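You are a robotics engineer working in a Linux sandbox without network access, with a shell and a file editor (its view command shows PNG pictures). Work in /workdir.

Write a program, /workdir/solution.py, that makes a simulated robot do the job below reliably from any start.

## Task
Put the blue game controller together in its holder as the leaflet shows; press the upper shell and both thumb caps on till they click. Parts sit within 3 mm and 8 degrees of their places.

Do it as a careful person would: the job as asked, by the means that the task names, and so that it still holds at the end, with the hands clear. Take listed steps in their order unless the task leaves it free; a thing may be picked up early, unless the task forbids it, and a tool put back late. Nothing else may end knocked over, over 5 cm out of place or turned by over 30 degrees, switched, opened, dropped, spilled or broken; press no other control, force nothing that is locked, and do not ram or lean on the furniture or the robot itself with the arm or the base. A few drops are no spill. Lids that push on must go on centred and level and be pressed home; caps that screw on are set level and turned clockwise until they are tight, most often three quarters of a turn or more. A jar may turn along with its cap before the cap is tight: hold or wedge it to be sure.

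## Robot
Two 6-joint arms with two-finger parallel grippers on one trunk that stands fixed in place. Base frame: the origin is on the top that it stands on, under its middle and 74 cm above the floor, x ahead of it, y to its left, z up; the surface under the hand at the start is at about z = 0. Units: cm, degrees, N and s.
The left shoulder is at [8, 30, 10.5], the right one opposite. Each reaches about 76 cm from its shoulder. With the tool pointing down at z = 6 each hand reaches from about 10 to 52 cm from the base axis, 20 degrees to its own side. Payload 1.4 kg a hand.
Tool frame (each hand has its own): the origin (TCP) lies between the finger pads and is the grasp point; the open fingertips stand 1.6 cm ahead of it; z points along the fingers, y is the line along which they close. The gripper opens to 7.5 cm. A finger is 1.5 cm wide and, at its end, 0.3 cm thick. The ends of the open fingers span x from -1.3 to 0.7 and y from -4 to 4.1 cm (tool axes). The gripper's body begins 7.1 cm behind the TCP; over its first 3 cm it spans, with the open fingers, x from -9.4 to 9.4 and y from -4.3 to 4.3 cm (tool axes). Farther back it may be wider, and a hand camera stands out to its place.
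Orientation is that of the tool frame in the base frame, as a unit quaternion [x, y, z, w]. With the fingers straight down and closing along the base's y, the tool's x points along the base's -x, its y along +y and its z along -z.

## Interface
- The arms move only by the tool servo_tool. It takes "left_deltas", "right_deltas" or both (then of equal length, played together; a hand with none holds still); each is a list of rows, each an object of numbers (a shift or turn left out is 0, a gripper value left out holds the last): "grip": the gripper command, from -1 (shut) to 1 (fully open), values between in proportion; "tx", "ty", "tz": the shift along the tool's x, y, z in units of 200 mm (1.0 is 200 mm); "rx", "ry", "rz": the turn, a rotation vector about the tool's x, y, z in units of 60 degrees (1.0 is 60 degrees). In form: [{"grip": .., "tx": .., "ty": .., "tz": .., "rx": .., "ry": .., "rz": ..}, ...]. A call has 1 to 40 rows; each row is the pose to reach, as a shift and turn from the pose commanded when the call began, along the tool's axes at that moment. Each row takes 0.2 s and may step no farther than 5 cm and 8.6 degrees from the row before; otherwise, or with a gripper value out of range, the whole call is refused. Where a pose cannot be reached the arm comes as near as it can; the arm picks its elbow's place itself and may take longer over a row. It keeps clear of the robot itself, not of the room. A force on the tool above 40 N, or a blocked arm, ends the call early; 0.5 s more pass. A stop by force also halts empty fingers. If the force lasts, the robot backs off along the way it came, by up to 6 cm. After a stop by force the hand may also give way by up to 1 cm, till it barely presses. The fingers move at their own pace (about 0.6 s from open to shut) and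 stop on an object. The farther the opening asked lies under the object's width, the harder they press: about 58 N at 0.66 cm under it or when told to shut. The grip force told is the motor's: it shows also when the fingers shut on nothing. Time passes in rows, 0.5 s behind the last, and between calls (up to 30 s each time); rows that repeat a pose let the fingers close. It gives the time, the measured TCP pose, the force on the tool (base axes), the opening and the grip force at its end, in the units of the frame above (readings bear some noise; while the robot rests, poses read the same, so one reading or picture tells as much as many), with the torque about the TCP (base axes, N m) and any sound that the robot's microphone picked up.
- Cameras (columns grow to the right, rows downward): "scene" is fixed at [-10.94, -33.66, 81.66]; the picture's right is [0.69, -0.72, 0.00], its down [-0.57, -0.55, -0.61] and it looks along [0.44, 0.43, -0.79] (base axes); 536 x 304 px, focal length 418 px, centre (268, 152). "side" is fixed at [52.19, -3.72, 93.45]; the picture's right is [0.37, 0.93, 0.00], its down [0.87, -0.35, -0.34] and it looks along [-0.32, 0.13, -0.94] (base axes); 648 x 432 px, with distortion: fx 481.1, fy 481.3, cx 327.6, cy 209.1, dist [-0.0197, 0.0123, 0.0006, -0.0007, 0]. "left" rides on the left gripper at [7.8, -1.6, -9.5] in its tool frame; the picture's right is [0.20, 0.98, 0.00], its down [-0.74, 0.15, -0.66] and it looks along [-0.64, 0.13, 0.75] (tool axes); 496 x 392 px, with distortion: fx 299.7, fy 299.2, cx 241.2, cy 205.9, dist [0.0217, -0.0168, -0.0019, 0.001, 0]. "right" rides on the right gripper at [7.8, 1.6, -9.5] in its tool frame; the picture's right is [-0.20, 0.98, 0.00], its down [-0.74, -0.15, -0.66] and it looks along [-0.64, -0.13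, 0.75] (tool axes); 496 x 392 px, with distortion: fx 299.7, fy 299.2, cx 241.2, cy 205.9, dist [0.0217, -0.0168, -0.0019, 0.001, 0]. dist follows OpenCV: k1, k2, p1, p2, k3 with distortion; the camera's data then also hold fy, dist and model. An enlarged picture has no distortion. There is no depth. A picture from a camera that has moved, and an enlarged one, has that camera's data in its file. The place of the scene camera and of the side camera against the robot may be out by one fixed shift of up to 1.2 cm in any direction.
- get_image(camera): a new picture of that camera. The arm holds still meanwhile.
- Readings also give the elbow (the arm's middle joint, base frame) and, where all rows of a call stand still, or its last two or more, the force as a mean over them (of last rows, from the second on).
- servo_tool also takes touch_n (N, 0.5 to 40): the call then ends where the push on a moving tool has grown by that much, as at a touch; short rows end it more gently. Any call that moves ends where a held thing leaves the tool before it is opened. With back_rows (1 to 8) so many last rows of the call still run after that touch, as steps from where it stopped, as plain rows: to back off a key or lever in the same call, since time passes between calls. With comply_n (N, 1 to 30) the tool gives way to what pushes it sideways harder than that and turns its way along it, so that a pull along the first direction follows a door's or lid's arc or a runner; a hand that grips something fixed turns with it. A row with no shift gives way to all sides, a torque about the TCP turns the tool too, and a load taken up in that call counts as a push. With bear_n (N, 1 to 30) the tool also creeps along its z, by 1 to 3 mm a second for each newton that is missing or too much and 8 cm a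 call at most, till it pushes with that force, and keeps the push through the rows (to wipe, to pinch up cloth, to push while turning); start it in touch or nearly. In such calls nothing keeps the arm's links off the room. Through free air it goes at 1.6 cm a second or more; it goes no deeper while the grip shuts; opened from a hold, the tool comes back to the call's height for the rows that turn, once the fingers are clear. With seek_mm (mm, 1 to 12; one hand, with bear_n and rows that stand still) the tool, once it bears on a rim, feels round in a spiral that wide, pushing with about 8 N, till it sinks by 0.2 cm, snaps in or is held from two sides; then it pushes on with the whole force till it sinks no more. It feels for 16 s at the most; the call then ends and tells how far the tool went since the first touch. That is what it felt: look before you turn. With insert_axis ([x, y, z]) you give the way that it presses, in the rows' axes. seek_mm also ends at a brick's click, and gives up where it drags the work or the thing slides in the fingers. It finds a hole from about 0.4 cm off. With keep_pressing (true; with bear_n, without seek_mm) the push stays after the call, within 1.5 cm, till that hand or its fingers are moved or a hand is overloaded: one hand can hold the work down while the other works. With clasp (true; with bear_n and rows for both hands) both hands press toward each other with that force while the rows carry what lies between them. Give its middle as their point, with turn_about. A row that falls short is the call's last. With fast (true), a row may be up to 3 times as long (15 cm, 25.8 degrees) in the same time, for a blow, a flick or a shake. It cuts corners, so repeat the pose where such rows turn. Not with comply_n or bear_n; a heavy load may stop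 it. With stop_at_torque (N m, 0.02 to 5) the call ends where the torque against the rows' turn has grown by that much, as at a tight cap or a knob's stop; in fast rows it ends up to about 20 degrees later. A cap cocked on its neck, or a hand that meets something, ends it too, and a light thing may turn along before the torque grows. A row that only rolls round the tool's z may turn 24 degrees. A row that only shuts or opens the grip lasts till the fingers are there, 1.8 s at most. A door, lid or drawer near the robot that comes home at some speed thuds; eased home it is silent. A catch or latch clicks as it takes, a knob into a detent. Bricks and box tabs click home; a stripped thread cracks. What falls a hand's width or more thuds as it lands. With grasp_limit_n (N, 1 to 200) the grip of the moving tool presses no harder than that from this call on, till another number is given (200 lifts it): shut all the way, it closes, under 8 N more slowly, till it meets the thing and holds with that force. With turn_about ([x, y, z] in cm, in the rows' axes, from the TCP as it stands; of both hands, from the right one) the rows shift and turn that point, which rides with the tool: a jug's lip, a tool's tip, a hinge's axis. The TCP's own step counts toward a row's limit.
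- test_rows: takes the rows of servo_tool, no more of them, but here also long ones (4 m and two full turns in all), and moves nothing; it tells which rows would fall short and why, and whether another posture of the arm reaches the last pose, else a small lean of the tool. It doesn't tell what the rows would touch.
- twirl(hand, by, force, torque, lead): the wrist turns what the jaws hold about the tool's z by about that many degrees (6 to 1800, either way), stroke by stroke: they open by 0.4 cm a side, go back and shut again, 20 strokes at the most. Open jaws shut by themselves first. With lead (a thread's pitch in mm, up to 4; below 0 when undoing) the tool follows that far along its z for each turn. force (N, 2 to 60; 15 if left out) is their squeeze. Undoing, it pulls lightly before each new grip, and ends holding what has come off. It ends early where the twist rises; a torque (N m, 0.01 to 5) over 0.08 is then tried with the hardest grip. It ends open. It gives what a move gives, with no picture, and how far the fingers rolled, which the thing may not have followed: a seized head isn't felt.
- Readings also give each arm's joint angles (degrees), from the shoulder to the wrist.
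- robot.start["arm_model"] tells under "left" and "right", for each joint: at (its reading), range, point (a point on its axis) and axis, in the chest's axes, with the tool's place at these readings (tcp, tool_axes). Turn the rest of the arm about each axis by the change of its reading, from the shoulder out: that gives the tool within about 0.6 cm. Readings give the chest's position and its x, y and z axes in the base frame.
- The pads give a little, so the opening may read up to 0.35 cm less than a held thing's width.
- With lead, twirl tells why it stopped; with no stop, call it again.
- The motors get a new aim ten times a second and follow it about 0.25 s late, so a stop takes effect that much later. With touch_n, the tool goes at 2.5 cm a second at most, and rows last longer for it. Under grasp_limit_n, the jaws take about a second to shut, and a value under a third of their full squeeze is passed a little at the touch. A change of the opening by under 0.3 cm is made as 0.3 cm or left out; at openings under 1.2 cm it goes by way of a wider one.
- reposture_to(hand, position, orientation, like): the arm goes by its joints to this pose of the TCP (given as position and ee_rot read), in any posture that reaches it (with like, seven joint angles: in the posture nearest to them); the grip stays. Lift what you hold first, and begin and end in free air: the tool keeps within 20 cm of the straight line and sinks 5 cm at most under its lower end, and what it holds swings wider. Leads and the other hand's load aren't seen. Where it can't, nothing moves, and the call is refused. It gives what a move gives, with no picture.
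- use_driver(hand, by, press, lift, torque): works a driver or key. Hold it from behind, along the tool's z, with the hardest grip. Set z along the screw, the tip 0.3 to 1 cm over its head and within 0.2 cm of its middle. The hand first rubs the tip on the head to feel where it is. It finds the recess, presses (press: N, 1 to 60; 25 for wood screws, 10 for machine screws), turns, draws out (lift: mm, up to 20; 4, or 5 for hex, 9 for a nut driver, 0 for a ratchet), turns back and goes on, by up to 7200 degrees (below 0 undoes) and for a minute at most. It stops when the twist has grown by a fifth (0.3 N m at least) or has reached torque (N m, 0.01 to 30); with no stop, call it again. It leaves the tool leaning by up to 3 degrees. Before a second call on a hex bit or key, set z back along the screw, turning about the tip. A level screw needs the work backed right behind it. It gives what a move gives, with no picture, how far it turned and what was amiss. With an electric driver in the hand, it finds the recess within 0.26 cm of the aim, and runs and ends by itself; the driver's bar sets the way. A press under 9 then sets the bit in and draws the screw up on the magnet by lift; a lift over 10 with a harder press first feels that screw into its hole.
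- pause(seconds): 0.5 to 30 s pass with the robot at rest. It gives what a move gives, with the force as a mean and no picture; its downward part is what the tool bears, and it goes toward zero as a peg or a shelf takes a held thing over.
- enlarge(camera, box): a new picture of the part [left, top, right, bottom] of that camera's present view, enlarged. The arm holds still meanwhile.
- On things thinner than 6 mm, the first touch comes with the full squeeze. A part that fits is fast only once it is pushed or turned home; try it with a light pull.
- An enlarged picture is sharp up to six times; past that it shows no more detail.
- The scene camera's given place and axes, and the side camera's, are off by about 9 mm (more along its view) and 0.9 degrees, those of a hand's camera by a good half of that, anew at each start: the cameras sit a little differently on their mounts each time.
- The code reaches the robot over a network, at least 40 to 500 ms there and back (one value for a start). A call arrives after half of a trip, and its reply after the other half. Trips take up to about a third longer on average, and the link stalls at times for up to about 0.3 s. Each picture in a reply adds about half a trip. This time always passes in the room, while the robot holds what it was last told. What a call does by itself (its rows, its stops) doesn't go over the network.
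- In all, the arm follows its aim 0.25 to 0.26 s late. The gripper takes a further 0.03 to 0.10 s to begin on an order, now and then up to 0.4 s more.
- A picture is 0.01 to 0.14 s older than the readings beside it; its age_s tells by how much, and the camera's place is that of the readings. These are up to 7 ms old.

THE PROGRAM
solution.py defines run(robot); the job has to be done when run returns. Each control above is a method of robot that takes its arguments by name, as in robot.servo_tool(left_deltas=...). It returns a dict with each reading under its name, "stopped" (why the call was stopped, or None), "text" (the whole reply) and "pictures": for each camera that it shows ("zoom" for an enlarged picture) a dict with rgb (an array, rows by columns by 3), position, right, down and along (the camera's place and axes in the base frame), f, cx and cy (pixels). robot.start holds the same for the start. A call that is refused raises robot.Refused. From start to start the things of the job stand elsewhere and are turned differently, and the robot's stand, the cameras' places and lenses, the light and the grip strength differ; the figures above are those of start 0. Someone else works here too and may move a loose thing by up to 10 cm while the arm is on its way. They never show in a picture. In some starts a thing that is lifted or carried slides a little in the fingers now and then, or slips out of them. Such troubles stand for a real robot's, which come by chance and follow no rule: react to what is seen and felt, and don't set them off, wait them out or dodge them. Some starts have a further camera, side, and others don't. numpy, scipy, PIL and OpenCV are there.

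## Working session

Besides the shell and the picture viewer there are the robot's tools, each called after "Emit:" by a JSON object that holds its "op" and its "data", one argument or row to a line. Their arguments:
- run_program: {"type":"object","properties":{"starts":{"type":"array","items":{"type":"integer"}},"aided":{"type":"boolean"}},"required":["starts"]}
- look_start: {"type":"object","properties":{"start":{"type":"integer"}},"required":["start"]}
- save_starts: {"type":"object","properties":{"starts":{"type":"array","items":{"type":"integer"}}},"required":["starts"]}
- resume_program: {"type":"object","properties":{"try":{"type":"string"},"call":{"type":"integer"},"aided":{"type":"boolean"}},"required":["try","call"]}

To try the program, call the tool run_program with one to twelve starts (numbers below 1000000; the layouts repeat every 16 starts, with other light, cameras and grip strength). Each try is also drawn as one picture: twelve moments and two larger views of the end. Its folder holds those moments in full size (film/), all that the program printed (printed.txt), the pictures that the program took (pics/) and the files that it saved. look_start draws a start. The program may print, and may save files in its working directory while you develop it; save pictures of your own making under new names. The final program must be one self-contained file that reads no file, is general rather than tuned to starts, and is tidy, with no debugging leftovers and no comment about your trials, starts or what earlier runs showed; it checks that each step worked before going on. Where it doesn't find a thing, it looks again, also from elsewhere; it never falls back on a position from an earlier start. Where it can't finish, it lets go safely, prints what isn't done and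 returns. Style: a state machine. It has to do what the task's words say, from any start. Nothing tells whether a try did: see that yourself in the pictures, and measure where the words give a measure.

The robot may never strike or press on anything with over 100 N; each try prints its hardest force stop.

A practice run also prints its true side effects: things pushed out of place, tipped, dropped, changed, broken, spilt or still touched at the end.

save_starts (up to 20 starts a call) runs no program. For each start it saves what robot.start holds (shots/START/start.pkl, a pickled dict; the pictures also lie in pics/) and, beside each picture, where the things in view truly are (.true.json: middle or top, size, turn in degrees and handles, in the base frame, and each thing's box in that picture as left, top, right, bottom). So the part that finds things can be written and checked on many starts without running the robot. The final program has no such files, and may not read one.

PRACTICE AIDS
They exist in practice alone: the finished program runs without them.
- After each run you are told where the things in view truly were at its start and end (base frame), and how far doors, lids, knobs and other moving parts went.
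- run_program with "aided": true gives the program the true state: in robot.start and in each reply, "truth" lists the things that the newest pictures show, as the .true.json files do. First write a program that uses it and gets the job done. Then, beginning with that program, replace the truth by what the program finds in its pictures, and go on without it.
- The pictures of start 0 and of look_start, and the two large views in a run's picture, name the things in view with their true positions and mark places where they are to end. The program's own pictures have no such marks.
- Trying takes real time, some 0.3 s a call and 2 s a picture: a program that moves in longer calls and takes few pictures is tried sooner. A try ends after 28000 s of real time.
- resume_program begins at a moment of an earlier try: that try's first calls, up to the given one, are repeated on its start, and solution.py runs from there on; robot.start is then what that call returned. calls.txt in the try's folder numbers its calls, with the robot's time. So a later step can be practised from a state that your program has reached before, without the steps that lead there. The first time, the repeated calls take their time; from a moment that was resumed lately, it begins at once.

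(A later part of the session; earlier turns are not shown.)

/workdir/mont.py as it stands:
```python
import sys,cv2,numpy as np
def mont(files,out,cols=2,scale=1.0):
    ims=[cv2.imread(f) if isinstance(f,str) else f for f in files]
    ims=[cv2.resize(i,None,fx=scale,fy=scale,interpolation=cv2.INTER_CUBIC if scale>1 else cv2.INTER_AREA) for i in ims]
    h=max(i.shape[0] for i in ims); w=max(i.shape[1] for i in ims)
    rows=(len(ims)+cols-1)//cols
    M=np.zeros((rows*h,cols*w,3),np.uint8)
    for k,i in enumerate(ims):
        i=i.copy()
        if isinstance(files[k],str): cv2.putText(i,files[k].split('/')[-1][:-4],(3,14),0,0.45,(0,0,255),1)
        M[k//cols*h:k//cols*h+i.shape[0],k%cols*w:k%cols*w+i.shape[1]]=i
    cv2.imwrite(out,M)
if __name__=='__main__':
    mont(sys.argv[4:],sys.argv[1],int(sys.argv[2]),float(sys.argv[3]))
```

```bash
cd /workdir && ./lgc 048_start104 736 790 170 | grep -v "locate left thumb cap score 0.[012]" | head -50; ls runs/048_start104/f | grep -E "^(221|231|307|309|318|230|397|403)_" ; cat src/g_parts.py
```

```text
[736 1290s] #413 locate left thumb cap score 0.42 n 92 at [ 21.02 -37.73 0.07] yaw -0.2 tilt 7.0 moved [ 0.07 -0.57 -0.07 -7.25 -1.62 -0.4 ] left
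[737 1295s] #414 locate left thumb cap score 0.34 n 111 at [ 21.1 -26.8 0.34] yaw 1.0 tilt 12.0 moved [-0.28 0.35 0.14 -2.66 10.25 1.95] left
[738 1299s] #415 locate left thumb cap score 0.39 n 105 at [ 21.49 -32.47 0.1 ] yaw -0.3 tilt 8.8 moved [ 0.06 -0.4 -0.05 -5.49 -2.21 -0.56] left
[739 1304s] #416 locate left thumb cap score 0.37 n 56 at [ 28.06 -38.27 0.72] yaw -80.8 tilt 88.4 moved [ 0.09 -0.53 -0.29 -0.28 1.55 -0.83] left
[740 1308s] #417 locate left thumb cap score 0.42 n 89 at [ 26.98 -32.13 0.34] yaw -0.6 tilt 10.2 moved [ 0.35 0.1 0.19 -4.87 -4.46 -1.12] left
[741 1313s] #418 locate left thumb cap score 0.38 n 67 at [ 27.99 -27.45 0.93] yaw -79.0 tilt 86.3 moved [-0.05 0.03 -0.07 -0.64 3.63 1. ] left
[742 1318s] #419 locate left thumb cap score 0.41 n 92 at [ 27.45 -37.77 0.15] yaw 0.8 tilt 8.3 moved [0.13 0.1 0.01 6.53 8.99 1.63] left
[746 1328s] #422 sight_holder assembly score 0.70 n 490 at [30.85 10.92 0.64] yaw -90.1 tilt 0.9 moved [-0.02 0.16 0.64 -0.88 -0.24 -0.3 ] 
[749 1342s] #426 locate left thumb cap score 0.41 n 111 at [ 32.14 -45.14 1.52] yaw 88.4 tilt 80.8 moved [-0.03 0.32 0.52 -1.59 -9.15 9.02] left
[750 1348s] #427 locate left thumb cap score 0.74 n 97 at [42.26 6.64 -0.11] yaw -28.1 tilt 69.2 moved [ 0.23 -0.15 -0.65 1.58 0.31 2.61] left
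[750 1348s] == plan right thumb cap (t 0)
[750 1348s] == review right thumb cap (t 0)
[755 1353s] #429 anchor_at_guides assembly score 0.80 n 303 at [31.66 11.77 -0.38] yaw -89.6 tilt 1.0 moved [ 0.15 0.27 -0.38 1.01 0.17 0.17] 
[755 1355s] #430 examine lower shell score 0.72 n 539 at [31.5 11.58 0.6 ] yaw -89.4 tilt 0.5 moved [-0.01 0.07 0. -0.02 0.52 0.31] 
[755 1355s] reckoned off [0.01 0.07 0. ] shift [-0. -0. 0.]
[755 1355s] == next_part right thumb cap (t 0)
[755 1355s] == plan right thumb cap (t 0)
[755 1355s] move right right thumb cap cost 1.0 (0, np.float64(2.01), [0.0, 0.0]) open 3.6 tool yaw 63 tilt 27 from [42.26 6.64 0.57] tilt 69 spot (array([20.16, 2.41]), 
[755 1355s] == approach right thumb cap (t 0)
[760 1362s] #431 locate left thumb cap score 0.85 n 123 at [42.71 7.53 0.23] yaw -28.1 tilt 67.6 moved [ 0.21 0.34 -0.34 -1.45 0.73 -0.02] right
[761 1364s] move right right thumb cap cost -3.1 (0, np.float64(2.01), [0.0, 0.0]) open 3.6 tool yaw 63 tilt 27 from [42.49 7.08 0.54] tilt 68 spot (array([20.14, 2.42]),
[762 1365s] == come_down right thumb cap (t 0)
[764 1366s] #433 come_down left thumb cap score 0.83 n 282 at [42.28 7.24 0.61] yaw -27.9 tilt 67.6 moved [-0.2 0.15 0.07 0.06 0.09 0.26] 
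[766 1367s] #434 come_down left thumb cap score 0.80 n 275 at [42.31 7.22 0.63] yaw -28.0 tilt 67.6 moved [ 0.03 -0.02 0.09 -0.06 -0.02 -0.12] 
[768 1368s] #435 come_down left thumb cap score 0.79 n 263 at [42.33 7.16 0.62] yaw -28.1 tilt 67.6 moved [ 0.03 -0.06 0.08 0.03 -0.06 -0.09] 
[772 1370s] == grasp right thumb cap (t 929)
[774 1372s] #436 fit_held assembly score 0.59 n 197 at [42.29 6.97 0.69] yaw -27.6 tilt 67.0 moved [-0.08 -0.17 0.15 -0.55 0.39 0.25] 
[775 1373s] == set_aside right thumb cap (t 933)
[779 1377s] #438 fit_held assembly score 0.60 n 266 at [23.49 0.45 7.43] yaw -121.2 tilt 11.1 moved [ 0. 0.02 0.23 -0.61 -0.07 -0.09] 
[786 1384s] == plan right thumb cap (t 946)
[786 1384s] move left right thumb cap cost 0.0 (60, 2.0, [0.0, 0.0]) open 3.6 tool yaw -61 tilt 0 from [19.97 2.6 0. ] tilt 0 spot None 
[786 1384s] == approach right thumb cap (t 946)
221_locate_left_thumb_cap_0.18.jpg
221_locate_left_thumb_cap_0.18.pkl
230_locate_left_thumb_cap_0.40.jpg
230_locate_left_thumb_cap_0.40.pkl
231_locate_left_thumb_cap_0.16.jpg
231_locate_left_thumb_cap_0.16.pkl
307_locate_left_thumb_cap_0.15.jpg
307_locate_left_thumb_cap_0.15.pkl
309_locate_left_thumb_cap_0.12.jpg
309_locate_left_thumb_cap_0.12.pkl
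318_locate_left_thumb_cap_0.15.jpg
318_locate_left_thumb_cap_0.15.pkl
397_locate_left_thumb_cap_0.48.jpg
397_locate_left_thumb_cap_0.48.pkl
403_locate_left_thumb_cap_0.38.jpg
403_locate_left_thumb_cap_0.38.pkl
# ---------------------------------------------------------------- the parts and how they are held

class Hold:
    """A way to hold a part: the tool's yaw against it, the width between the pads, the height of
    the fingertips above its underside and the middle of the pinch.  For a part that has tipped
    over these refer to a `frame` other than its own."""

    def __init__(self, yaw, width, tip, middle=(0.0, 0.0), frame=np.eye(4)):
        self.yaw, self.width, self.tip, self.middle, self.frame = yaw, width, tip, middle, frame
        self.pinch = apply(frame, (*middle, tip + 0.4))

    def tool(self, lean=0.0, cant=0.0):
        """The tool's pose in the part's frame.  A lean points the fingers away from the hand
        camera, a cant tips them sideways."""
        tool = DOWN @ pose(rotation=turn((0, -lean, 0)))
        corners = apply(tool, [(0.7, 0, FINGER_TIP), (-0.44, 0, FINGER_TIP)])
        ahead = corners[:, 0].mean() + 0.1 - 0.011 * lean
        return (self.frame @ flat(*self.middle, self.tip, self.yaw) @ pose(rotation=turn((cant, 0, 0)))
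                @ pose((-ahead, 0, -corners[:, 2].min())) @ tool)

    def squared(self, T):
        """What the pads make of a part's pose in the tool's frame when they shut on it."""
        across = (T @ self.tool())[:3, 1]
        pinch = apply(T, self.pinch)
        return pose(pinch * (1, 0, 1), turn(np.degrees(np.cross(across, (0, 1, 0))))) @ pose(-pinch) @ T


class Part:
    """A part of the controller.

    It looks the same after a turn by `period`, and `tilts` are the angles at which it may lie
    after a fall.  From above it shows as a patch of `tint` whose area lies within `areas`.
    `seat` is its place in the holder's frame, `entry` the height above that at which it may first
    touch, `home` the height under which it is in, and `guides` names what it is lined up with.
    `holds` serve to seat it, `spare_holds` only to move it about the table, and each list of
    `presses` to press it at one point till it clicks.  `pose` is where it lies, if known.
    """

    def __init__(self, name, mesh, period, tilts, tint, areas, seat, entry, guides, holds, spare_holds=(),
                 home=0.18, presses=(), soft=False, close_up=None):
        self.name, self.mesh, self.period, self.tint, self.areas = name, mesh, period, tint, areas
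        self.seat, self.entry, self.home, self.guides = seat, entry, home, guides
        self.holds, self.spare_holds, self.presses = holds, list(spare_holds), presses
        self.size = np.ptp(mesh.points, axis=0)
        self.middle = (mesh.points.min(0) + mesh.points.max(0)) / 2
        self.outline = np.vstack([mesh.points[mesh.lines].mean(1), mesh.points])
        self.round, self.broad, self.soft = period < 90, self.size[0] * self.size[1] > 12, soft
        self.depth_doubt = (0.7 if soft else 0.45) / self.size[0]
        self.focus, self.field = close_up or (self.middle, min(norm(self.size) + 2, 13))
        yaws = [0.0] if self.round else np.arange(0, period, 7.5)
        self.upright = [self.resting(turn((0, 0, yaw))) for yaw in yaws]
        self.tipped = [self.resting(turn((0, 0, yaw)) @ turn((tilt, 0, 0)) @ turn((0, 0, spin)))
                       for tilt in tilts for yaw in (yaws if tilt == 180 else np.arange(0, 360, 10))
                       for spin in ((0, 45) if period == 90 and tilt != 180 else (0,))]
        self.pose, self.fallen, self.shifted = None, False, False
        self.failed_grasps, self.false_places = [], []
        self.setbacks = self.moves = self.approaches = self.pressings = 0

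    def resting(self, rotation):
        """The pose at which the part, so turned, lies on the table with its middle over the origin."""
        T = pose(rotation=rotation) @ pose(-self.middle)
        return raised(T, -apply(T, self.mesh.points)[:, 2].min())

    def turned(self, T):
        """All the poses at which the part looks as it does at T."""
        return [T @ flat(yaw=yaw) for yaw in np.arange(0, 360, self.period)]

    def resembles(self, other):
        return other.tint == self.tint and norm(other.size - self.size) < 0.1

    def tipped_holds(self, T, endwise=False):
        """Holds on the part as it lies tipped at T.  They pinch it along an axis about which it can be
        turned upright, or `endwise` by its top and its underside."""
        middle, points, holds = apply(T, self.middle), apply(T, self.outline), []
        if endwise:
            yaws = np.degrees(np.arctan2(T[1, 2], T[0, 2])) + np.array([90, 270]) if abs(tilt_of(T) - 90) < 15 else []
        elif tilt_of(T) < 155:
            yaws = np.degrees(np.arctan2(T[1, 2], T[0, 2])) + np.array([0, 180])
        else:
            yaws = np.degrees(np.arctan2(T[1, 0], T[0, 0])) + np.arange(0, 360, 30 if self.round else 90)
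        for yaw in yaws:
            frame = flat(*middle[:2], points[:, 2].min(), yaw)
            width = np.ptp(apply(inv(frame), points)[:, 1])
            if width < FULL_OPENING - 1:
                holds.append(Hold(0, width, max(middle[2] - frame[2, 3] - 0.5, 0.25), frame=inv(T) @ frame))
        return holds

    def misgiving(self, tool):
        """The extra cost of a tool pose that is like some at which the part couldn't be taken."""
        return sum(12 * np.exp(-norm(T[:3, 3] - tool[:3, 3]) ** 2 / 8 - (angle_between(T, tool) / 25) ** 2)
                   for T in self.failed_grasps)

    def shown_by(self, fit):
        """Whether a fit is good enough.  It has to be better if it is the first to show the part so
        tipped, or if the part was sought there in vain."""
        middle = apply(fit.pose, self.middle)
        misses = sum(norm(middle[:2] - place[:2]) < 2.5 for place in self.false_places)
        known = (self.pose is not None and norm((apply(self.pose, self.middle) - middle)[:2]) < 1.5
                 and self.pose[:3, 2] @ fit.pose[:3, 2] > 0.93)
        return fit.likeness > min(0.44 + (not known) * (0.1 * (tilt_of(fit.pose) > 30) + 0.06 * misses), 0.62)


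def shell_with(parts):
    """The lower shell and some parts in it, as one part's mesh."""
    placed = [(LOWER_SHELL, np.eye(4))] + [(part.mesh, part.seat) for part in parts]
    return joined([(mesh, raised(T, -PLATE_TOP)) for mesh, T in placed])


def controller_parts():
    """The parts in the order of the leaflet."""
    def all_round(width, tip):
        return [Hold(yaw, width, tip) for yaw in (90, 60, 120, 30, 150)]

    def motor(name, mesh, x):
        return Part(name, mesh, 15, (90, 180), "warm", (0.7, 16), flat(x, -2.36, FLOOR), 0.62, shell, all_round(1.98, 1.1))

    def cap(name, x):
        return Part(name, cap_shape, 15, (40, 68, 90, 180), "dark", (1.2, 16), board @ flat(x, 0.04, 1.29), 0.8,
                    ("board", "upper shell"), all_round(2.0, 0.75), home=0.4, presses=[all_round(0, 1.7)], soft=True)

    shell, board, cap_shape = ("lower shell",), flat(0, 1.83, POST_TOP), cap_mesh()
    parts = [
        motor("red motor", motor_mesh((150, 45, 35), 0.84), -5.92),
        motor("yellow motor", motor_mesh((160, 130, 20), 0.595), 5.92),
        Part("battery", battery_mesh(), 180, (90, 180), "light", (4, 36), flat(0, 1.8, FLOOR), 0.35, shell,
             [Hold(90, 4.8, 0.55), Hold(0, 3.02, 0.55), Hold(180, 3.02, 0.55)], home=0.25),
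        Part("board", board_mesh(), 360, (), "green", (8, 90), board, 0.6, shell,
             [Hold(yaw, 2.4, 0.2, (0, -0.8)) for yaw in (90, 270)],
             [Hold(yaw, 1.58, 0.4, (x, 0)) for yaw in range(0, 360, 90) for x in (5, -5)]
             + [Hold(yaw, 0.42, 1.4, (x, 0)) for yaw in range(15, 360, 30) for x in (5, -5)]),
        Part("key row", key_row_mesh(), 180, (90,), "warm", (1.5, 18), board @ flat(0, 1.448, 0.255), 0.33, ("board",),
             [Hold(90, 4.39, 0.9), Hold(0, 0.84, 0.75), Hold(180, 0.84, 0.75)],
             [Hold(0, 0.84, 0.7, (x, 0)) for x in (1.15, -1.15)]),
        Part("cross key", cross_key_mesh(), 90, (98, 180), "light", (1.5, 16), board @ flat(0, -0.8, 0.255), 0.33, ("board",),
             [Hold(90, 2.2, 0.85)], [Hold(45, 2.12, 0.7)]),
        Part("upper shell", upper_shell_mesh(), 360, (), "blue", (35, 190), flat(0, 0, RIM), 0.6, None,
             [Hold(yaw, 5.59, 0.7, (0, 1.83)) for yaw in (0, 180)],
             [Hold(yaw + 9 * side, 3.85, 0.7, (5.9 * side, -2.2)) for yaw in (90, 270) for side in (1, -1)],
             home=0.25, close_up=((0, 2.0, 1.6), 6.0),
             presses=[[Hold(yaw, 5.4, 1.95, (0, y)) for yaw in (90, 270)] for y in (0.6, 1.6, -0.2)]),
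        cap("left thumb cap", -5.0),
        cap("right thumb cap", 5.0),
    ]
    return [Part("lower shell", shell_with(parts), 360, (), "blue", (35, 190), flat(z=PLATE_TOP), 0.85, ("plate",),
                 [Hold(0, 5.59, 0.3, (-2.1, 1.83)), Hold(180, 5.59, 0.3, (2.1, 1.83))], home=0.25)] + parts
```

```bash
cd /workdir && python3 mont.py /tmp/m.png 4 0.7 runs/048_start104/f/{217,221,230,231,397,427,431,433}_*.jpg
```

```text
(no output)
```

View /tmp/m.png

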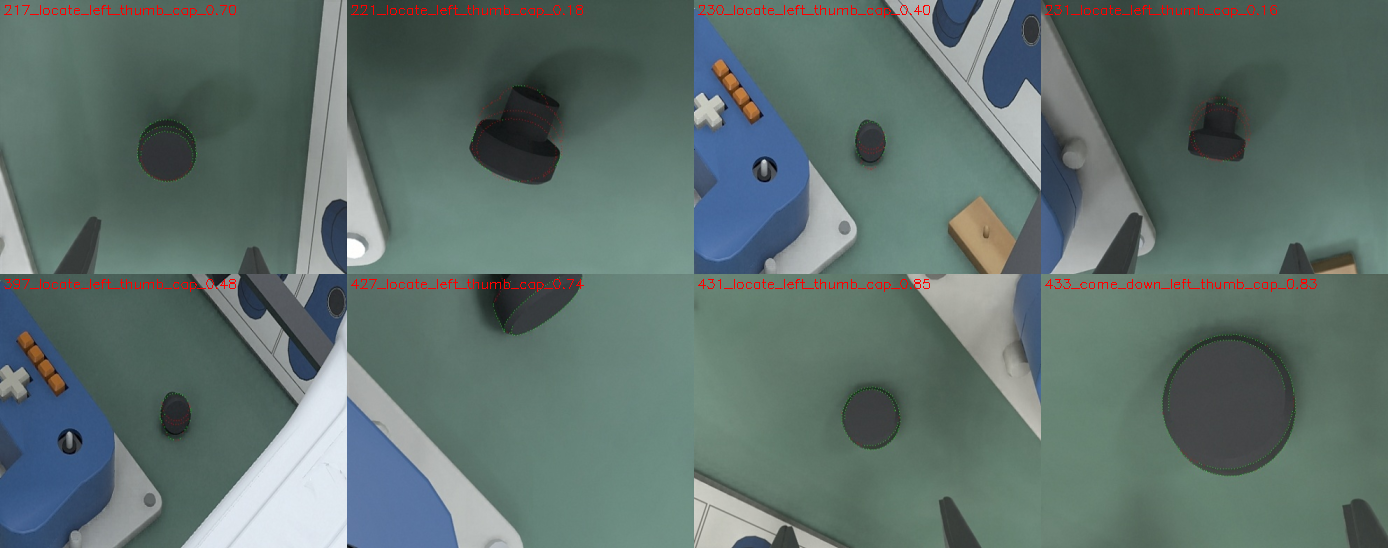

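```bash
cd /workdir && cat src/d_fit.py src/f_room.py
```

```text
# ---------------------------------------------------------------- fitting meshes to pictures

# Log colour to (brightness, red-green, yellow-blue); brightness counts less, for shadows.
OPPONENT = np.array([[0.25, 0.25, 0.25], [0.9, -0.9, 0.0], [0.5, 0.5, -1.0]], np.float32)


def opponent(rgb):
    return np.log(np.asarray(rgb, np.float32) + 12) @ OPPONENT.T


class View:
    """A picture without distortion, and the pose of its camera."""

    def __init__(self, picture, camera_pose=None):
        self.rgb = np.asarray(picture["rgb"], np.float32)
        self.height, self.width = self.rgb.shape[:2]
        self.f = float(picture["f"])
        self.centre = np.array([picture["cx"], picture["cy"]], float) - 0.5
        if picture.get("dist") is not None:
            K = np.array([[self.f, 0, self.centre[0]], [0, self.f, self.centre[1]], [0, 0, 1]])
            lens = K.copy()
            lens[1, 1] = picture.get("fy", self.f)
            maps = cv2.initUndistortRectifyMap(lens, np.asarray(picture["dist"], float), None, K,
                                               (self.width, self.height), cv2.CV_32FC1)
            self.rgb = cv2.remap(self.rgb, *maps, cv2.INTER_LINEAR, borderMode=cv2.BORDER_REPLICATE)
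        if camera_pose is None:
            axes = np.c_[picture["right"], picture["down"], picture["along"]]
            camera_pose = pose(picture["position"], Rotation.from_matrix(axes).as_matrix())
        self.pose = camera_pose

    def project(self, points):
        """Pixels and depths of points."""
        local = apply(inv(self.pose), points)
        depth = local[..., 2]
        return self.centre + self.f * local[..., :2] / np.maximum(depth, 0.5)[..., None], depth

    def on_plane(self, pixels, height=0.0):
        rays = np.c_[(np.atleast_2d(pixels) - self.centre) / self.f, np.ones(len(np.atleast_2d(pixels)))]
        rays = rays @ self.pose[:3, :3].T
        reach = (height - self.pose[2, 3]) / np.minimum(rays[:, 2], -1e-3)
        return self.pose[:3, 3] + rays * reach[:, None]

    def holds(self, pixels, margin=0.0):
        return ((pixels > margin) & (pixels < np.array([self.width, self.height]) - 1 - margin)).all(-1)

    def box(self, point, size):
        """The part of the picture that shows `size` cm around a point, enlarged six times at most."""
        pixel, depth = self.project(point)
        whole = np.array([self.width, self.height], float)
        half = whole / 2 * np.clip(self.f * size / max(depth, 1.0) / whole.min(), 1 / 6, 1)
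        middle = np.clip(pixel, half, whole - half)
        return np.clip(np.r_[middle - half, middle + half], 0, np.tile(whole, 2)).tolist()

    def sample(self, pixels):
        pixels = np.asarray(pixels, np.float32)
        return cv2.remap(self.rgb, pixels[..., 0], pixels[..., 1], cv2.INTER_LINEAR,
                         borderMode=cv2.BORDER_REPLICATE)


class Render:
    """Tells which face of some placed meshes a view shows at a pixel."""

    def __init__(self, view, placed):
        corners = np.vstack([apply(T, mesh.points)[mesh.faces] for mesh, T in placed])
        colours = np.vstack([mesh.colours for mesh, _ in placed])
        kinds = np.concatenate([mesh.kinds for mesh, _ in placed])
        normals = np.cross(corners[:, 1] - corners[:, 0], corners[:, 2] - corners[:, 0])
        normals /= np.linalg.norm(normals, axis=1)[:, None] + 1e-12
        pixels, depth = view.project(corners)
        corner = np.concatenate([pixels, np.ones(pixels.shape[:2] + (1,))], -1)
        keep = ((depth > 0.5).all(1) & (np.linalg.det(corner) < -0.02) & (pixels.max(1) > 0).all(1)
                & (pixels.min(1) < (view.width, view.height)).all(1))
        self.low, self.high = pixels[keep].min(1), pixels[keep].max(1)
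        self.weights = np.linalg.inv(corner[keep])
        self.planes = np.vstack([np.einsum("fij,fj->fi", self.weights, 1 / depth[keep]), np.zeros(3)])
        shade = 0.62 + 0.38 * np.maximum(normals[keep, 2:], 0)
        self.colours = np.vstack([colours[keep] * shade, TABLE])
        self.kinds = kinds[keep]

    def faces_at(self, pixels):
        """Index of the nearest face at each pixel (-1 is the table), and the colour that it has there."""
        x, y = pixels[:, :1].astype(np.float32), pixels[:, 1:].astype(np.float32)
        point, face = np.nonzero((x >= self.low[:, 0]) & (x <= self.high[:, 0])
                                 & (y >= self.low[:, 1]) & (y <= self.high[:, 1]))
        where = np.c_[pixels[point], np.ones(len(point))]
        inside = (np.einsum("ni,nij->nj", where, self.weights[face]) > -1e-6).all(1)
        in_hole = np.bincount(point[inside & (self.kinds[face] == MOUTH)], minlength=len(pixels)) > 1
        inside &= ~in_hole[point] | (self.kinds[face] == SOLID)
        order = np.argsort((where[inside] * self.planes[face[inside]]).sum(1))
        found = np.full(len(pixels), -1)
        found[point[inside][order]] = face[inside][order]
        return found, self.colours[found] * np.where(in_hole, 0.45, 1.0)[:, None]

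    def nearness(self, faces, pixels):
        return (np.c_[pixels, np.ones(len(pixels))] * self.planes[faces]).sum(1)


class Edges:
    """Points on the edges that a placed mesh should show in a view, with their colour steps."""

    def __init__(self, view, mesh, T, others=(), spacing=4.0):
        self.view = view
        ends, depth = view.project(apply(T, mesh.points)[mesh.lines])
        along = ends[:, 1] - ends[:, 0]
        length = np.linalg.norm(along, axis=1) * (depth > 0.5).all(1)
        spacing = max(spacing, np.minimum(length, 500).sum() / 5000)
        total = np.cumsum(np.minimum(length, 2000))
        marks = np.arange(spacing / 2, total[-1], spacing)
        line = np.searchsorted(total, marks)
        share = 1 - (total[line] - marks) / np.minimum(length[line], 2000)
        start, end = mesh.points[mesh.lines[line].T]
        points = start + share[:, None] * (end - start)
        pixels, depth = view.project(apply(T, points))
        normals = np.c_[along[line, 1], -along[line, 0]] / length[line, None]

        render = Render(view, [(mesh, T), *others])
        (front, ahead), (back, behind) = (render.faces_at(pixels + side * normals) for side in (1.5, -1.5))
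        nearest = np.maximum(render.nearness(front, pixels), render.nearness(back, pixels))
        steps = opponent(ahead) - opponent(behind)
        size = np.linalg.norm(steps, axis=1)
        keep = view.holds(pixels, 3) & (np.abs(nearest * depth - 1) * depth < 0.02) & (size > 0.1)
        self.points, self.pixels, self.normals = points[keep], pixels[keep], normals[keep]
        self.size, self.trust = size[keep], np.ones((keep.sum(), 3), np.float32)
        self.trust[np.linalg.norm(steps[keep, 1:], axis=1) > 0.12, 0] = 0.5
        steps = steps[keep] * self.trust
        self.steps = steps / np.linalg.norm(steps, axis=1)[:, None]

    def __len__(self):
        return len(self.points)

    def strength(self, slope, step):
        """0..1: how sharp some edges are, and how well their colour steps agree with the expected
        ones.  Both are indexed by point first.  Shadows may turn a step round, so each counts a little."""
        extra = (slice(None),) + (None,) * (step.ndim - 2)
        step = step * self.trust[extra]
        agreement = (step * self.steps[extra]).sum(-1) / np.sqrt((step ** 2).sum(-1) + 1e-9)
        slope = (slope ** 2).sum(-1)
        return slope / (slope + (0.012 + 0.03 * self.size[extra]) ** 2) * (0.3 + 0.7 * np.maximum(agreement, 0))

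    def search(self, reach):
        """Find the likeliest edges across each point: their offsets in pixels and strengths."""
        offsets = np.arange(-int(reach) - 4, int(reach) + 4.5, 0.5)
        across = self.pixels[:, None] + offsets[:, None] * self.normals[:, None]
        tangent = self.normals[:, None, ::-1] * (1, -1)
        colour = sum(self.view.sample(across + k * tangent) for k in (-1.5, 0, 1.5)) / 3
        slope = 2 * ndimage.gaussian_filter1d(colour, 1.6, axis=1, order=1)
        step = ndimage.gaussian_filter1d(opponent(colour), 3.2, axis=1, order=1)
        strength = self.strength((slope / (colour + 12)) @ OPPONENT.T, step)
        steepness = np.linalg.norm(slope, axis=2)
        before, here, after = steepness[:, :-2], steepness[:, 1:-1], steepness[:, 2:]
        peaks = strength[:, 1:-1] * ((here > before) & (here >= after))
        exact = offsets[1:-1] + 0.25 * (after - before) / np.maximum(2 * here - before - after, 1e-6)
        best = np.argsort(-peaks, axis=1)[:, :4]
        self.offsets = np.take_along_axis(exact, best, 1)
        self.strengths = np.take_along_axis(peaks, best, 1)

    def match(self, T, spread):
        """Distance of each point, placed by T, to its likeliest edge, and the belief in it."""
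        pixels, _ = self.view.project(apply(T, self.points))
        gaps = self.offsets - ((pixels - self.pixels) * self.normals).sum(1)[:, None]
        belief = self.strengths * np.exp(-0.5 * (gaps / spread) ** 2)
        best = belief.argmax(1)[:, None]
        return np.take_along_axis(gaps, best, 1)[:, 0], np.take_along_axis(belief, best, 1)[:, 0]

    def jacobian(self, T):
        """Pixels that each point moves across its edge for each unit of a step of T."""
        world = apply(T, self.points)
        pixels, depth = self.view.project(world)
        local = np.c_[self.view.f * self.normals, -((pixels - self.view.centre) * self.normals).sum(1)]
        shift = (local / depth[:, None]) @ self.view.pose[:3, :3].T
        return np.c_[shift, np.radians(np.cross(world - T[:3, 3], shift))]


class Fit:
    """The pose at which a mesh best explains the edges in some views.

    `slack` holds the standard deviations of the guess along the base's axes and about its own.
    `score` is the share of the expected edges that were found, `likeness` the same with more weight
    on the bold ones, and `doubt` holds the deviations that remain.
    """

    def __init__(self, views, mesh, guess, slack, others=(), reach=8.0, start=None):
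        axes = block_diag(np.eye(3), guess[:3, :3])
        prior = axes @ np.diag(1 / np.asarray(slack, float) ** 2) @ axes.T
        self.pose = guess if start is None else start
        self.score, self.likeness, self.count, self.doubt = 0.0, 0.0, 0, np.asarray(slack, float)
        for spreads in ((reach, reach, reach / 1.5, reach / 2), (reach / 2, reach / 3, 2, 1.5), (1.5, 1, 1)):
            edges = [e for e in (Edges(v, mesh, self.pose, others) for v in views) if len(e) > 5]
            if not edges:
                return
            for e in edges:
                e.search(1.5 * spreads[0])
            for spread in spreads:
                gap, belief = np.hstack([e.match(self.pose, spread) for e in edges])
                J = np.vstack([e.jacobian(self.pose) for e in edges])
                weighted = J.T * belief / (1.3 * spread) ** 2
                information = weighted @ J + prior
                pull = weighted @ gap + prior @ step_between(self.pose, guess)
                self.pose = nudged(self.pose, np.linalg.solve(information, pull))
        belief = np.concatenate([e.match(self.pose, 1.2)[1] for e in edges])
        self.score, self.count = float(belief.mean()), len(belief)
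        self.likeness = (self.score + np.average(belief, weights=np.concatenate([e.size for e in edges]) ** 2)) / 2
        self.doubt = np.sqrt(np.diag(np.linalg.inv(information)))


def sweep(view, mesh, guesses, radius, others=(), keep=1):
    """Slide the edges of each guessed pose over the picture, by up to `radius` cm.

    Gives the best (score, pose) pairs; the poses keep their heights.
    """
    depth = view.project(guesses[0][:3, 3])[1]
    cell = max(1.0, view.f / depth * np.ptp(mesh.points[:, :2], axis=0).max() / 70, view.f / depth * radius / 28)
    colours = opponent(cv2.GaussianBlur(view.rgb, (0, 0), 0.7 * cell))
    rows, columns = int(view.height / cell) + 1, int(view.width / cell) + 1
    shrink = np.float32([[cell, 0, 0], [0, cell, 0]])
    colours = cv2.warpAffine(colours, shrink, (columns, rows), flags=cv2.INTER_LINEAR | cv2.WARP_INVERSE_MAP)
    span = int(radius * view.f / depth / cell) + 1
    slopes = [np.pad(g, ((span + 1,) * 2, (span + 1,) * 2, (0, 0))) for g in np.gradient(colours, axis=(1, 0))]
    windows = [np.lib.stride_tricks.sliding_window_view(g, (2 * span + 1,) * 2, (0, 1)) for g in slopes]
    results = []
    for guess in guesses:
        edges = Edges(view, mesh, guess, others, spacing=max(2.5, 2 * cell))
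        if len(edges) < 8:
            continue
        x, y = np.round(edges.pixels / cell).astype(int).T + 1
        normals = edges.normals.astype(np.float32)[:, :, None, None, None]
        gradient = np.moveaxis(windows[0][y, x] * normals[:, 0] + windows[1][y, x] * normals[:, 1], 1, -1)
        scores = edges.strength(0.6 * gradient, gradient).mean(0)
        row, column = np.unravel_index(scores.argmax(), scores.shape)
        middle = apply(guess, edges.points.mean(0))
        shifted = view.project(middle)[0] + cell * np.array([column - span, row - span])
        shift = view.on_plane(shifted, middle[2])[0] - middle
        results.append((float(scores.max()), pose(shift) @ guess))
    return sorted(results, key=lambda r: -r[0])[:keep]


def close_fit(views, mesh, guess, slack, others=(), radius=0.3):
    """The best of a few fits that set out from a guess, and from the best place within a radius of it."""
    starts = [(2.0, guess), (5.0, guess)] + [(5.0, T) for _, T in sweep(views[0], mesh, [guess], radius, others)]
    rough = max((Fit(views[:1], mesh, guess, slack, others, *start) for start in starts), key=lambda fit: fit.score)
    return Fit(views, mesh, guess, slack, others, 4.0 if views[1:] else 2.0, rough.pose)


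def best_fit(view, mesh, guesses, radius, slack, others=(), tries=3):
    """The best fit from the likeliest of some guesses, each slid by up to a radius."""
    starts = [T for _, T in sweep(view, mesh, guesses, radius, others, tries)] or guesses[:1]
    return max((close_fit([view], mesh, T, slack, others) for T in starts), key=lambda fit: fit.likeness)


def backdrop(view, mesh, T):
    """A placed mesh that looks the same in a view, but lies so far off that it hides nothing."""
    eye = view.pose[:3, 3]
    return mesh, pose(-eye, 2 * np.eye(3)) @ T


def reckoned(seen, eye, expected, slack, doubt):
    """The shift along the line of sight that best squares a point that was seen with its expected place.

    Only its size tells how far off a thing is, which leaves some `doubt`.  `slack` is that of the expected place.
    """
    sight = (seen - eye) / norm(seen - eye)
    weights = sight / np.square(slack)
    return pose(sight * (weights @ (expected - seen)) / (weights @ sight + 1 / doubt ** 2))


# ---------------------------------------------------------------- what is in the way

class Solid:
    """A convex obstacle: the hull of some corners."""

    def __init__(self, corners):
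        planes = np.unique(ConvexHull(corners).equations.round(5), axis=0)
        self.normals, self.offsets = planes[:, :3], -planes[:, 3]

    def gaps(self, points):
        return (points @ self.normals.T - self.offsets).max(-1)

    def hides(self, eye, points, margin):
        """Whether the line of sight to each point comes closer than `margin`."""
        outside = self.normals @ eye - self.offsets - margin
        rate = (points - eye) @ self.normals.T
        share = -outside / np.where(np.abs(rate) < 1e-6, 1e-6, rate)
        enters = np.where(rate <= -1e-6, share, 0).max(-1)
        leaves = np.where(rate > -1e-6, share, 1).min(-1)
        return np.maximum(enters, 0) < np.minimum(leaves, 1)


class Relief:
    """A placed mesh as an obstacle that follows its shape as seen from above."""

    STEP, CORNER, SHAPE = 0.2, np.array([-13.0, -10.0, 0.0]), np.array([131, 101, 36])

    def __init__(self, mesh, T):
        self.to_local = inv(T)
        self.heights = np.full(self.SHAPE[:2], -1.0, np.float32)
        faces = mesh.points[mesh.faces]
        for face in faces[np.argsort(faces[..., 2].max(1))]:
            cv2.fillConvexPoly(self.heights, self.index(face)[:, [1, 0]].copy(), face[:, 2].max())
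        outside = self.STEP * np.arange(self.SHAPE[2]) > self.heights[..., None]
        self.distance = self.STEP * (ndimage.distance_transform_edt(outside) - ndimage.distance_transform_edt(~outside))

    def index(self, local):
        return np.clip(np.round((local - self.CORNER) / self.STEP), 0, self.SHAPE - 1).astype(np.int32)

    def gaps(self, points):
        local = apply(self.to_local, points)
        index = self.index(local)
        beyond = np.linalg.norm(local - self.CORNER - self.STEP * index, axis=1)
        return np.where(beyond < self.STEP, self.distance[tuple(index.T)], np.hypot(self.distance[tuple(index.T)], beyond))

    def height(self, point):
        """How high a thing rests that lies about a point."""
        around = self.index(apply(self.to_local, point) + np.c_[circle(0.8), np.zeros(20)])
        return max(float(np.median(self.heights[around[:, 0], around[:, 1]])), 0.0)


def block(T, low, high):
    return Solid(apply(T, list(itertools.product(*zip(low, high)))))


def bounds(mesh, T):
    """The box round a placed mesh, drawn down into the table."""
    corners = apply(T, list(itertools.product(*zip(mesh.points.min(0), mesh.points.max(0)))))
    return Solid(np.vstack([corners, corners - (0, 0, 5)]))


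def furniture(holder, leaflet):
    """The fixed things of the station, which is laid out round the holder: its leaflet and the next
    station's, the side wall, and the robot's camera pole.  A leaflet that wasn't seen is given more room."""
    def stand(T, margin):
        section = [(-2 - margin, -5), (10.8 - margin, 26.5), (20, 26.5), (20, -5)]
        return Solid(apply(T, [(x, y, z) for x in (-21 - margin, 21 + margin) for y, z in section]))

    own = stand(holder @ flat(0, LEAFLET_SETBACK), 1.0) if leaflet is None else stand(leaflet, 0.0)
    return [own, stand(holder @ flat(62, LEAFLET_SETBACK), 1.0),
            block(holder, (-60, -99, -9), (-33.5, 99, 150)), block(np.eye(4), (-4.5, -4.5, -9), (4.5, 4.5, 40))]


def lowest_tip(tool, opening):
    return apply(tool, [(x, y * opening / 2, FINGER_TIP) for x in (0.7, -0.44) for y in (1, -1)])[:, 2].min()


def gripper_solids(tool, opening):
    fingers = np.split(apply(tool, finger_mesh(opening).points), 2)
    return [Solid(finger) for finger in fingers] + [block(tool, (-9.4, -6.2, -12), (0.2, 6.2, -6))]


class Room:
    """Judges poses and finds routes for one hand, while the other one waits at home."""

    def __init__(self, hand, other_hand, fixed, loose):
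        self.hand, self.arm, self.fixed, self.loose = hand, hand.arm, fixed, loose
        self.other = other_hand.arm.balls(other_hand.home_joints, FULL_OPENING)[::2]
        self.base = Solid([(x, y, z) for x, y in circle(5.0, *self.arm.base, 10) for z in (-5, 18)])

    def gaps(self, joints, tool, opening):
        """The least gaps in cm to the fixed and to the loose things."""
        balls = self.arm.balls(joints, opening, tool)
        apart = cdist(balls[:, :3], self.other[:, :3]) - balls[:, 3:] - self.other[:, 3]
        above = (balls[:, 2] - balls[:, 3])[balls[:, 3] > 0]
        fixed, loose = ([(thing.gaps(balls[:, :3]) - balls[:, 3]).min() for thing in things]
                        for things in (self.fixed, self.loose))
        own_base = (self.base.gaps(balls[LINK_BALLS:, :3]) - balls[LINK_BALLS:, 3]).min()
        return min([apart.min() - 2, above.min() + 1, own_base] + fixed), min([9.0] + loose)

    def cost(self, tool, opening, rise):
        """How awkward it is to come down on a tool pose from `rise` above it; inf if it can't be done."""
        total = 0.0
        for T in (tool, backed(tool, rise)):
            joints = self.arm.solve(T)
            if joints is None:
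                return np.inf
            fixed, loose = self.gaps(joints, T, opening)
            if fixed < -0.3 or lowest_tip(T, opening) < 0.1:
                return np.inf
            spare = np.minimum(joints - self.arm.range[:, 0], self.arm.range[:, 1] - joints).min()
            total += (max(3.0 - fixed, 0) ** 3 + 60 * (fixed < 0.3) + 20 * max(0.8 - loose, 0) ** 2
                      + (max(12 - spare, 0) / 5) ** 2 + (joints[-1] / 120) ** 2 + (max(20 - joints[2], 0) / 5) ** 2)
        return total

    def leg(self, first, second):
        """Poses and joint angles on the way between two (pose, joints) stops, at an even climb."""
        (A, a), (B, b) = first, second
        count = 1
        while True:
            shares = np.arange(count + 1) / count
            joints = [a + share * (b - a) for share in shares]
            poses = [self.arm.chain(q)[0] for q in joints]
            ends = step_between(poses[0], A), step_between(poses[-1], B)
            poses = [nudged(T, ends[0] + share * (ends[1] - ends[0])) for T, share in zip(poses, shares)]
            for T, share in zip(poses, shares):
                T[2, 3] = A[2, 3] + share * (B[2, 3] - A[2, 3])
            steps = [step_between(S, T) for S, T in zip(poses, poses[1:])]
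            excess = max(max(norm(s[:3]) / 3.5, norm(s[3:]) / 7.5) for s in steps)
            if excess <= 1:
                return list(zip(poses, joints))[1:]
            count = int(count * excess) + 1

    def detours(self, ends):
        """Lists of poses by way of which the hand may go between two (pose, joints) stops."""
        height = max(T[2, 3] for T, _ in ends)
        bearings = [self.arm.bearing(T) for T, _ in ends]
        rolls = [joints[-1] for _, joints in ends]
        yield []
        for radius in (34, 28, 40):
            first, last = (self.waypoint(radius, bearing, roll, height) for bearing, roll in zip(bearings, rolls))
            yield from ([first], [last], [first, last])
            for bearing in (np.mean(bearings), -20, -40):
                yield [self.waypoint(radius, bearing, 0, height)]
                yield [first, *(self.waypoint(radius, bearing, roll, height) for roll in rolls), last]
        for distance, direction in itertools.product((5, 10), range(0, 360, 45)):
            first, last = (pose(turn((0, 0, direction))[:, 0] * distance) @ T for T, _ in ends)
            yield from ([first], [last], [first, last])

    def route(self, goal, opening):
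        """Poses that lead to the goal clear of the fixed things, or None."""
        ends = [(self.hand.pose, self.hand.joints), (goal, self.arm.solve(goal, margin=0.0))]
        if ends[1][1] is None:
            return None
        wanted = min([1.8] + [self.gaps(joints, T, opening)[0] for T, joints in ends]) - 0.3
        best, widest = None, min(wanted - 0.3, 0.3)
        for detour in self.detours(ends):
            stops = [ends[0], *((T, self.arm.solve(T, margin=0.0)) for T in detour), ends[1]]
            if any(joints is None for _, joints in stops):
                continue
            way = [step for pair in zip(stops, stops[1:]) for step in self.leg(*pair)]
            gap = min(self.gaps(joints, T, opening)[0] for T, joints in way)
            if gap > widest:
                best, widest = [T for T, _ in way], gap
            if widest >= wanted:
                break
        return best

    def waypoint(self, radius, bearing, roll, height):
        """The tool pointing straight down from a wrist at this radius and bearing."""
        wrist = apply(inv(self.arm.tool), self.arm.points[-1])
        return (flat(*self.arm.base, height, bearing) @ flat(radius, yaw=roll * self.arm.axes[-1, 2])
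                @ DOWN @ pose((-wrist[0], -wrist[1], 0)))
```

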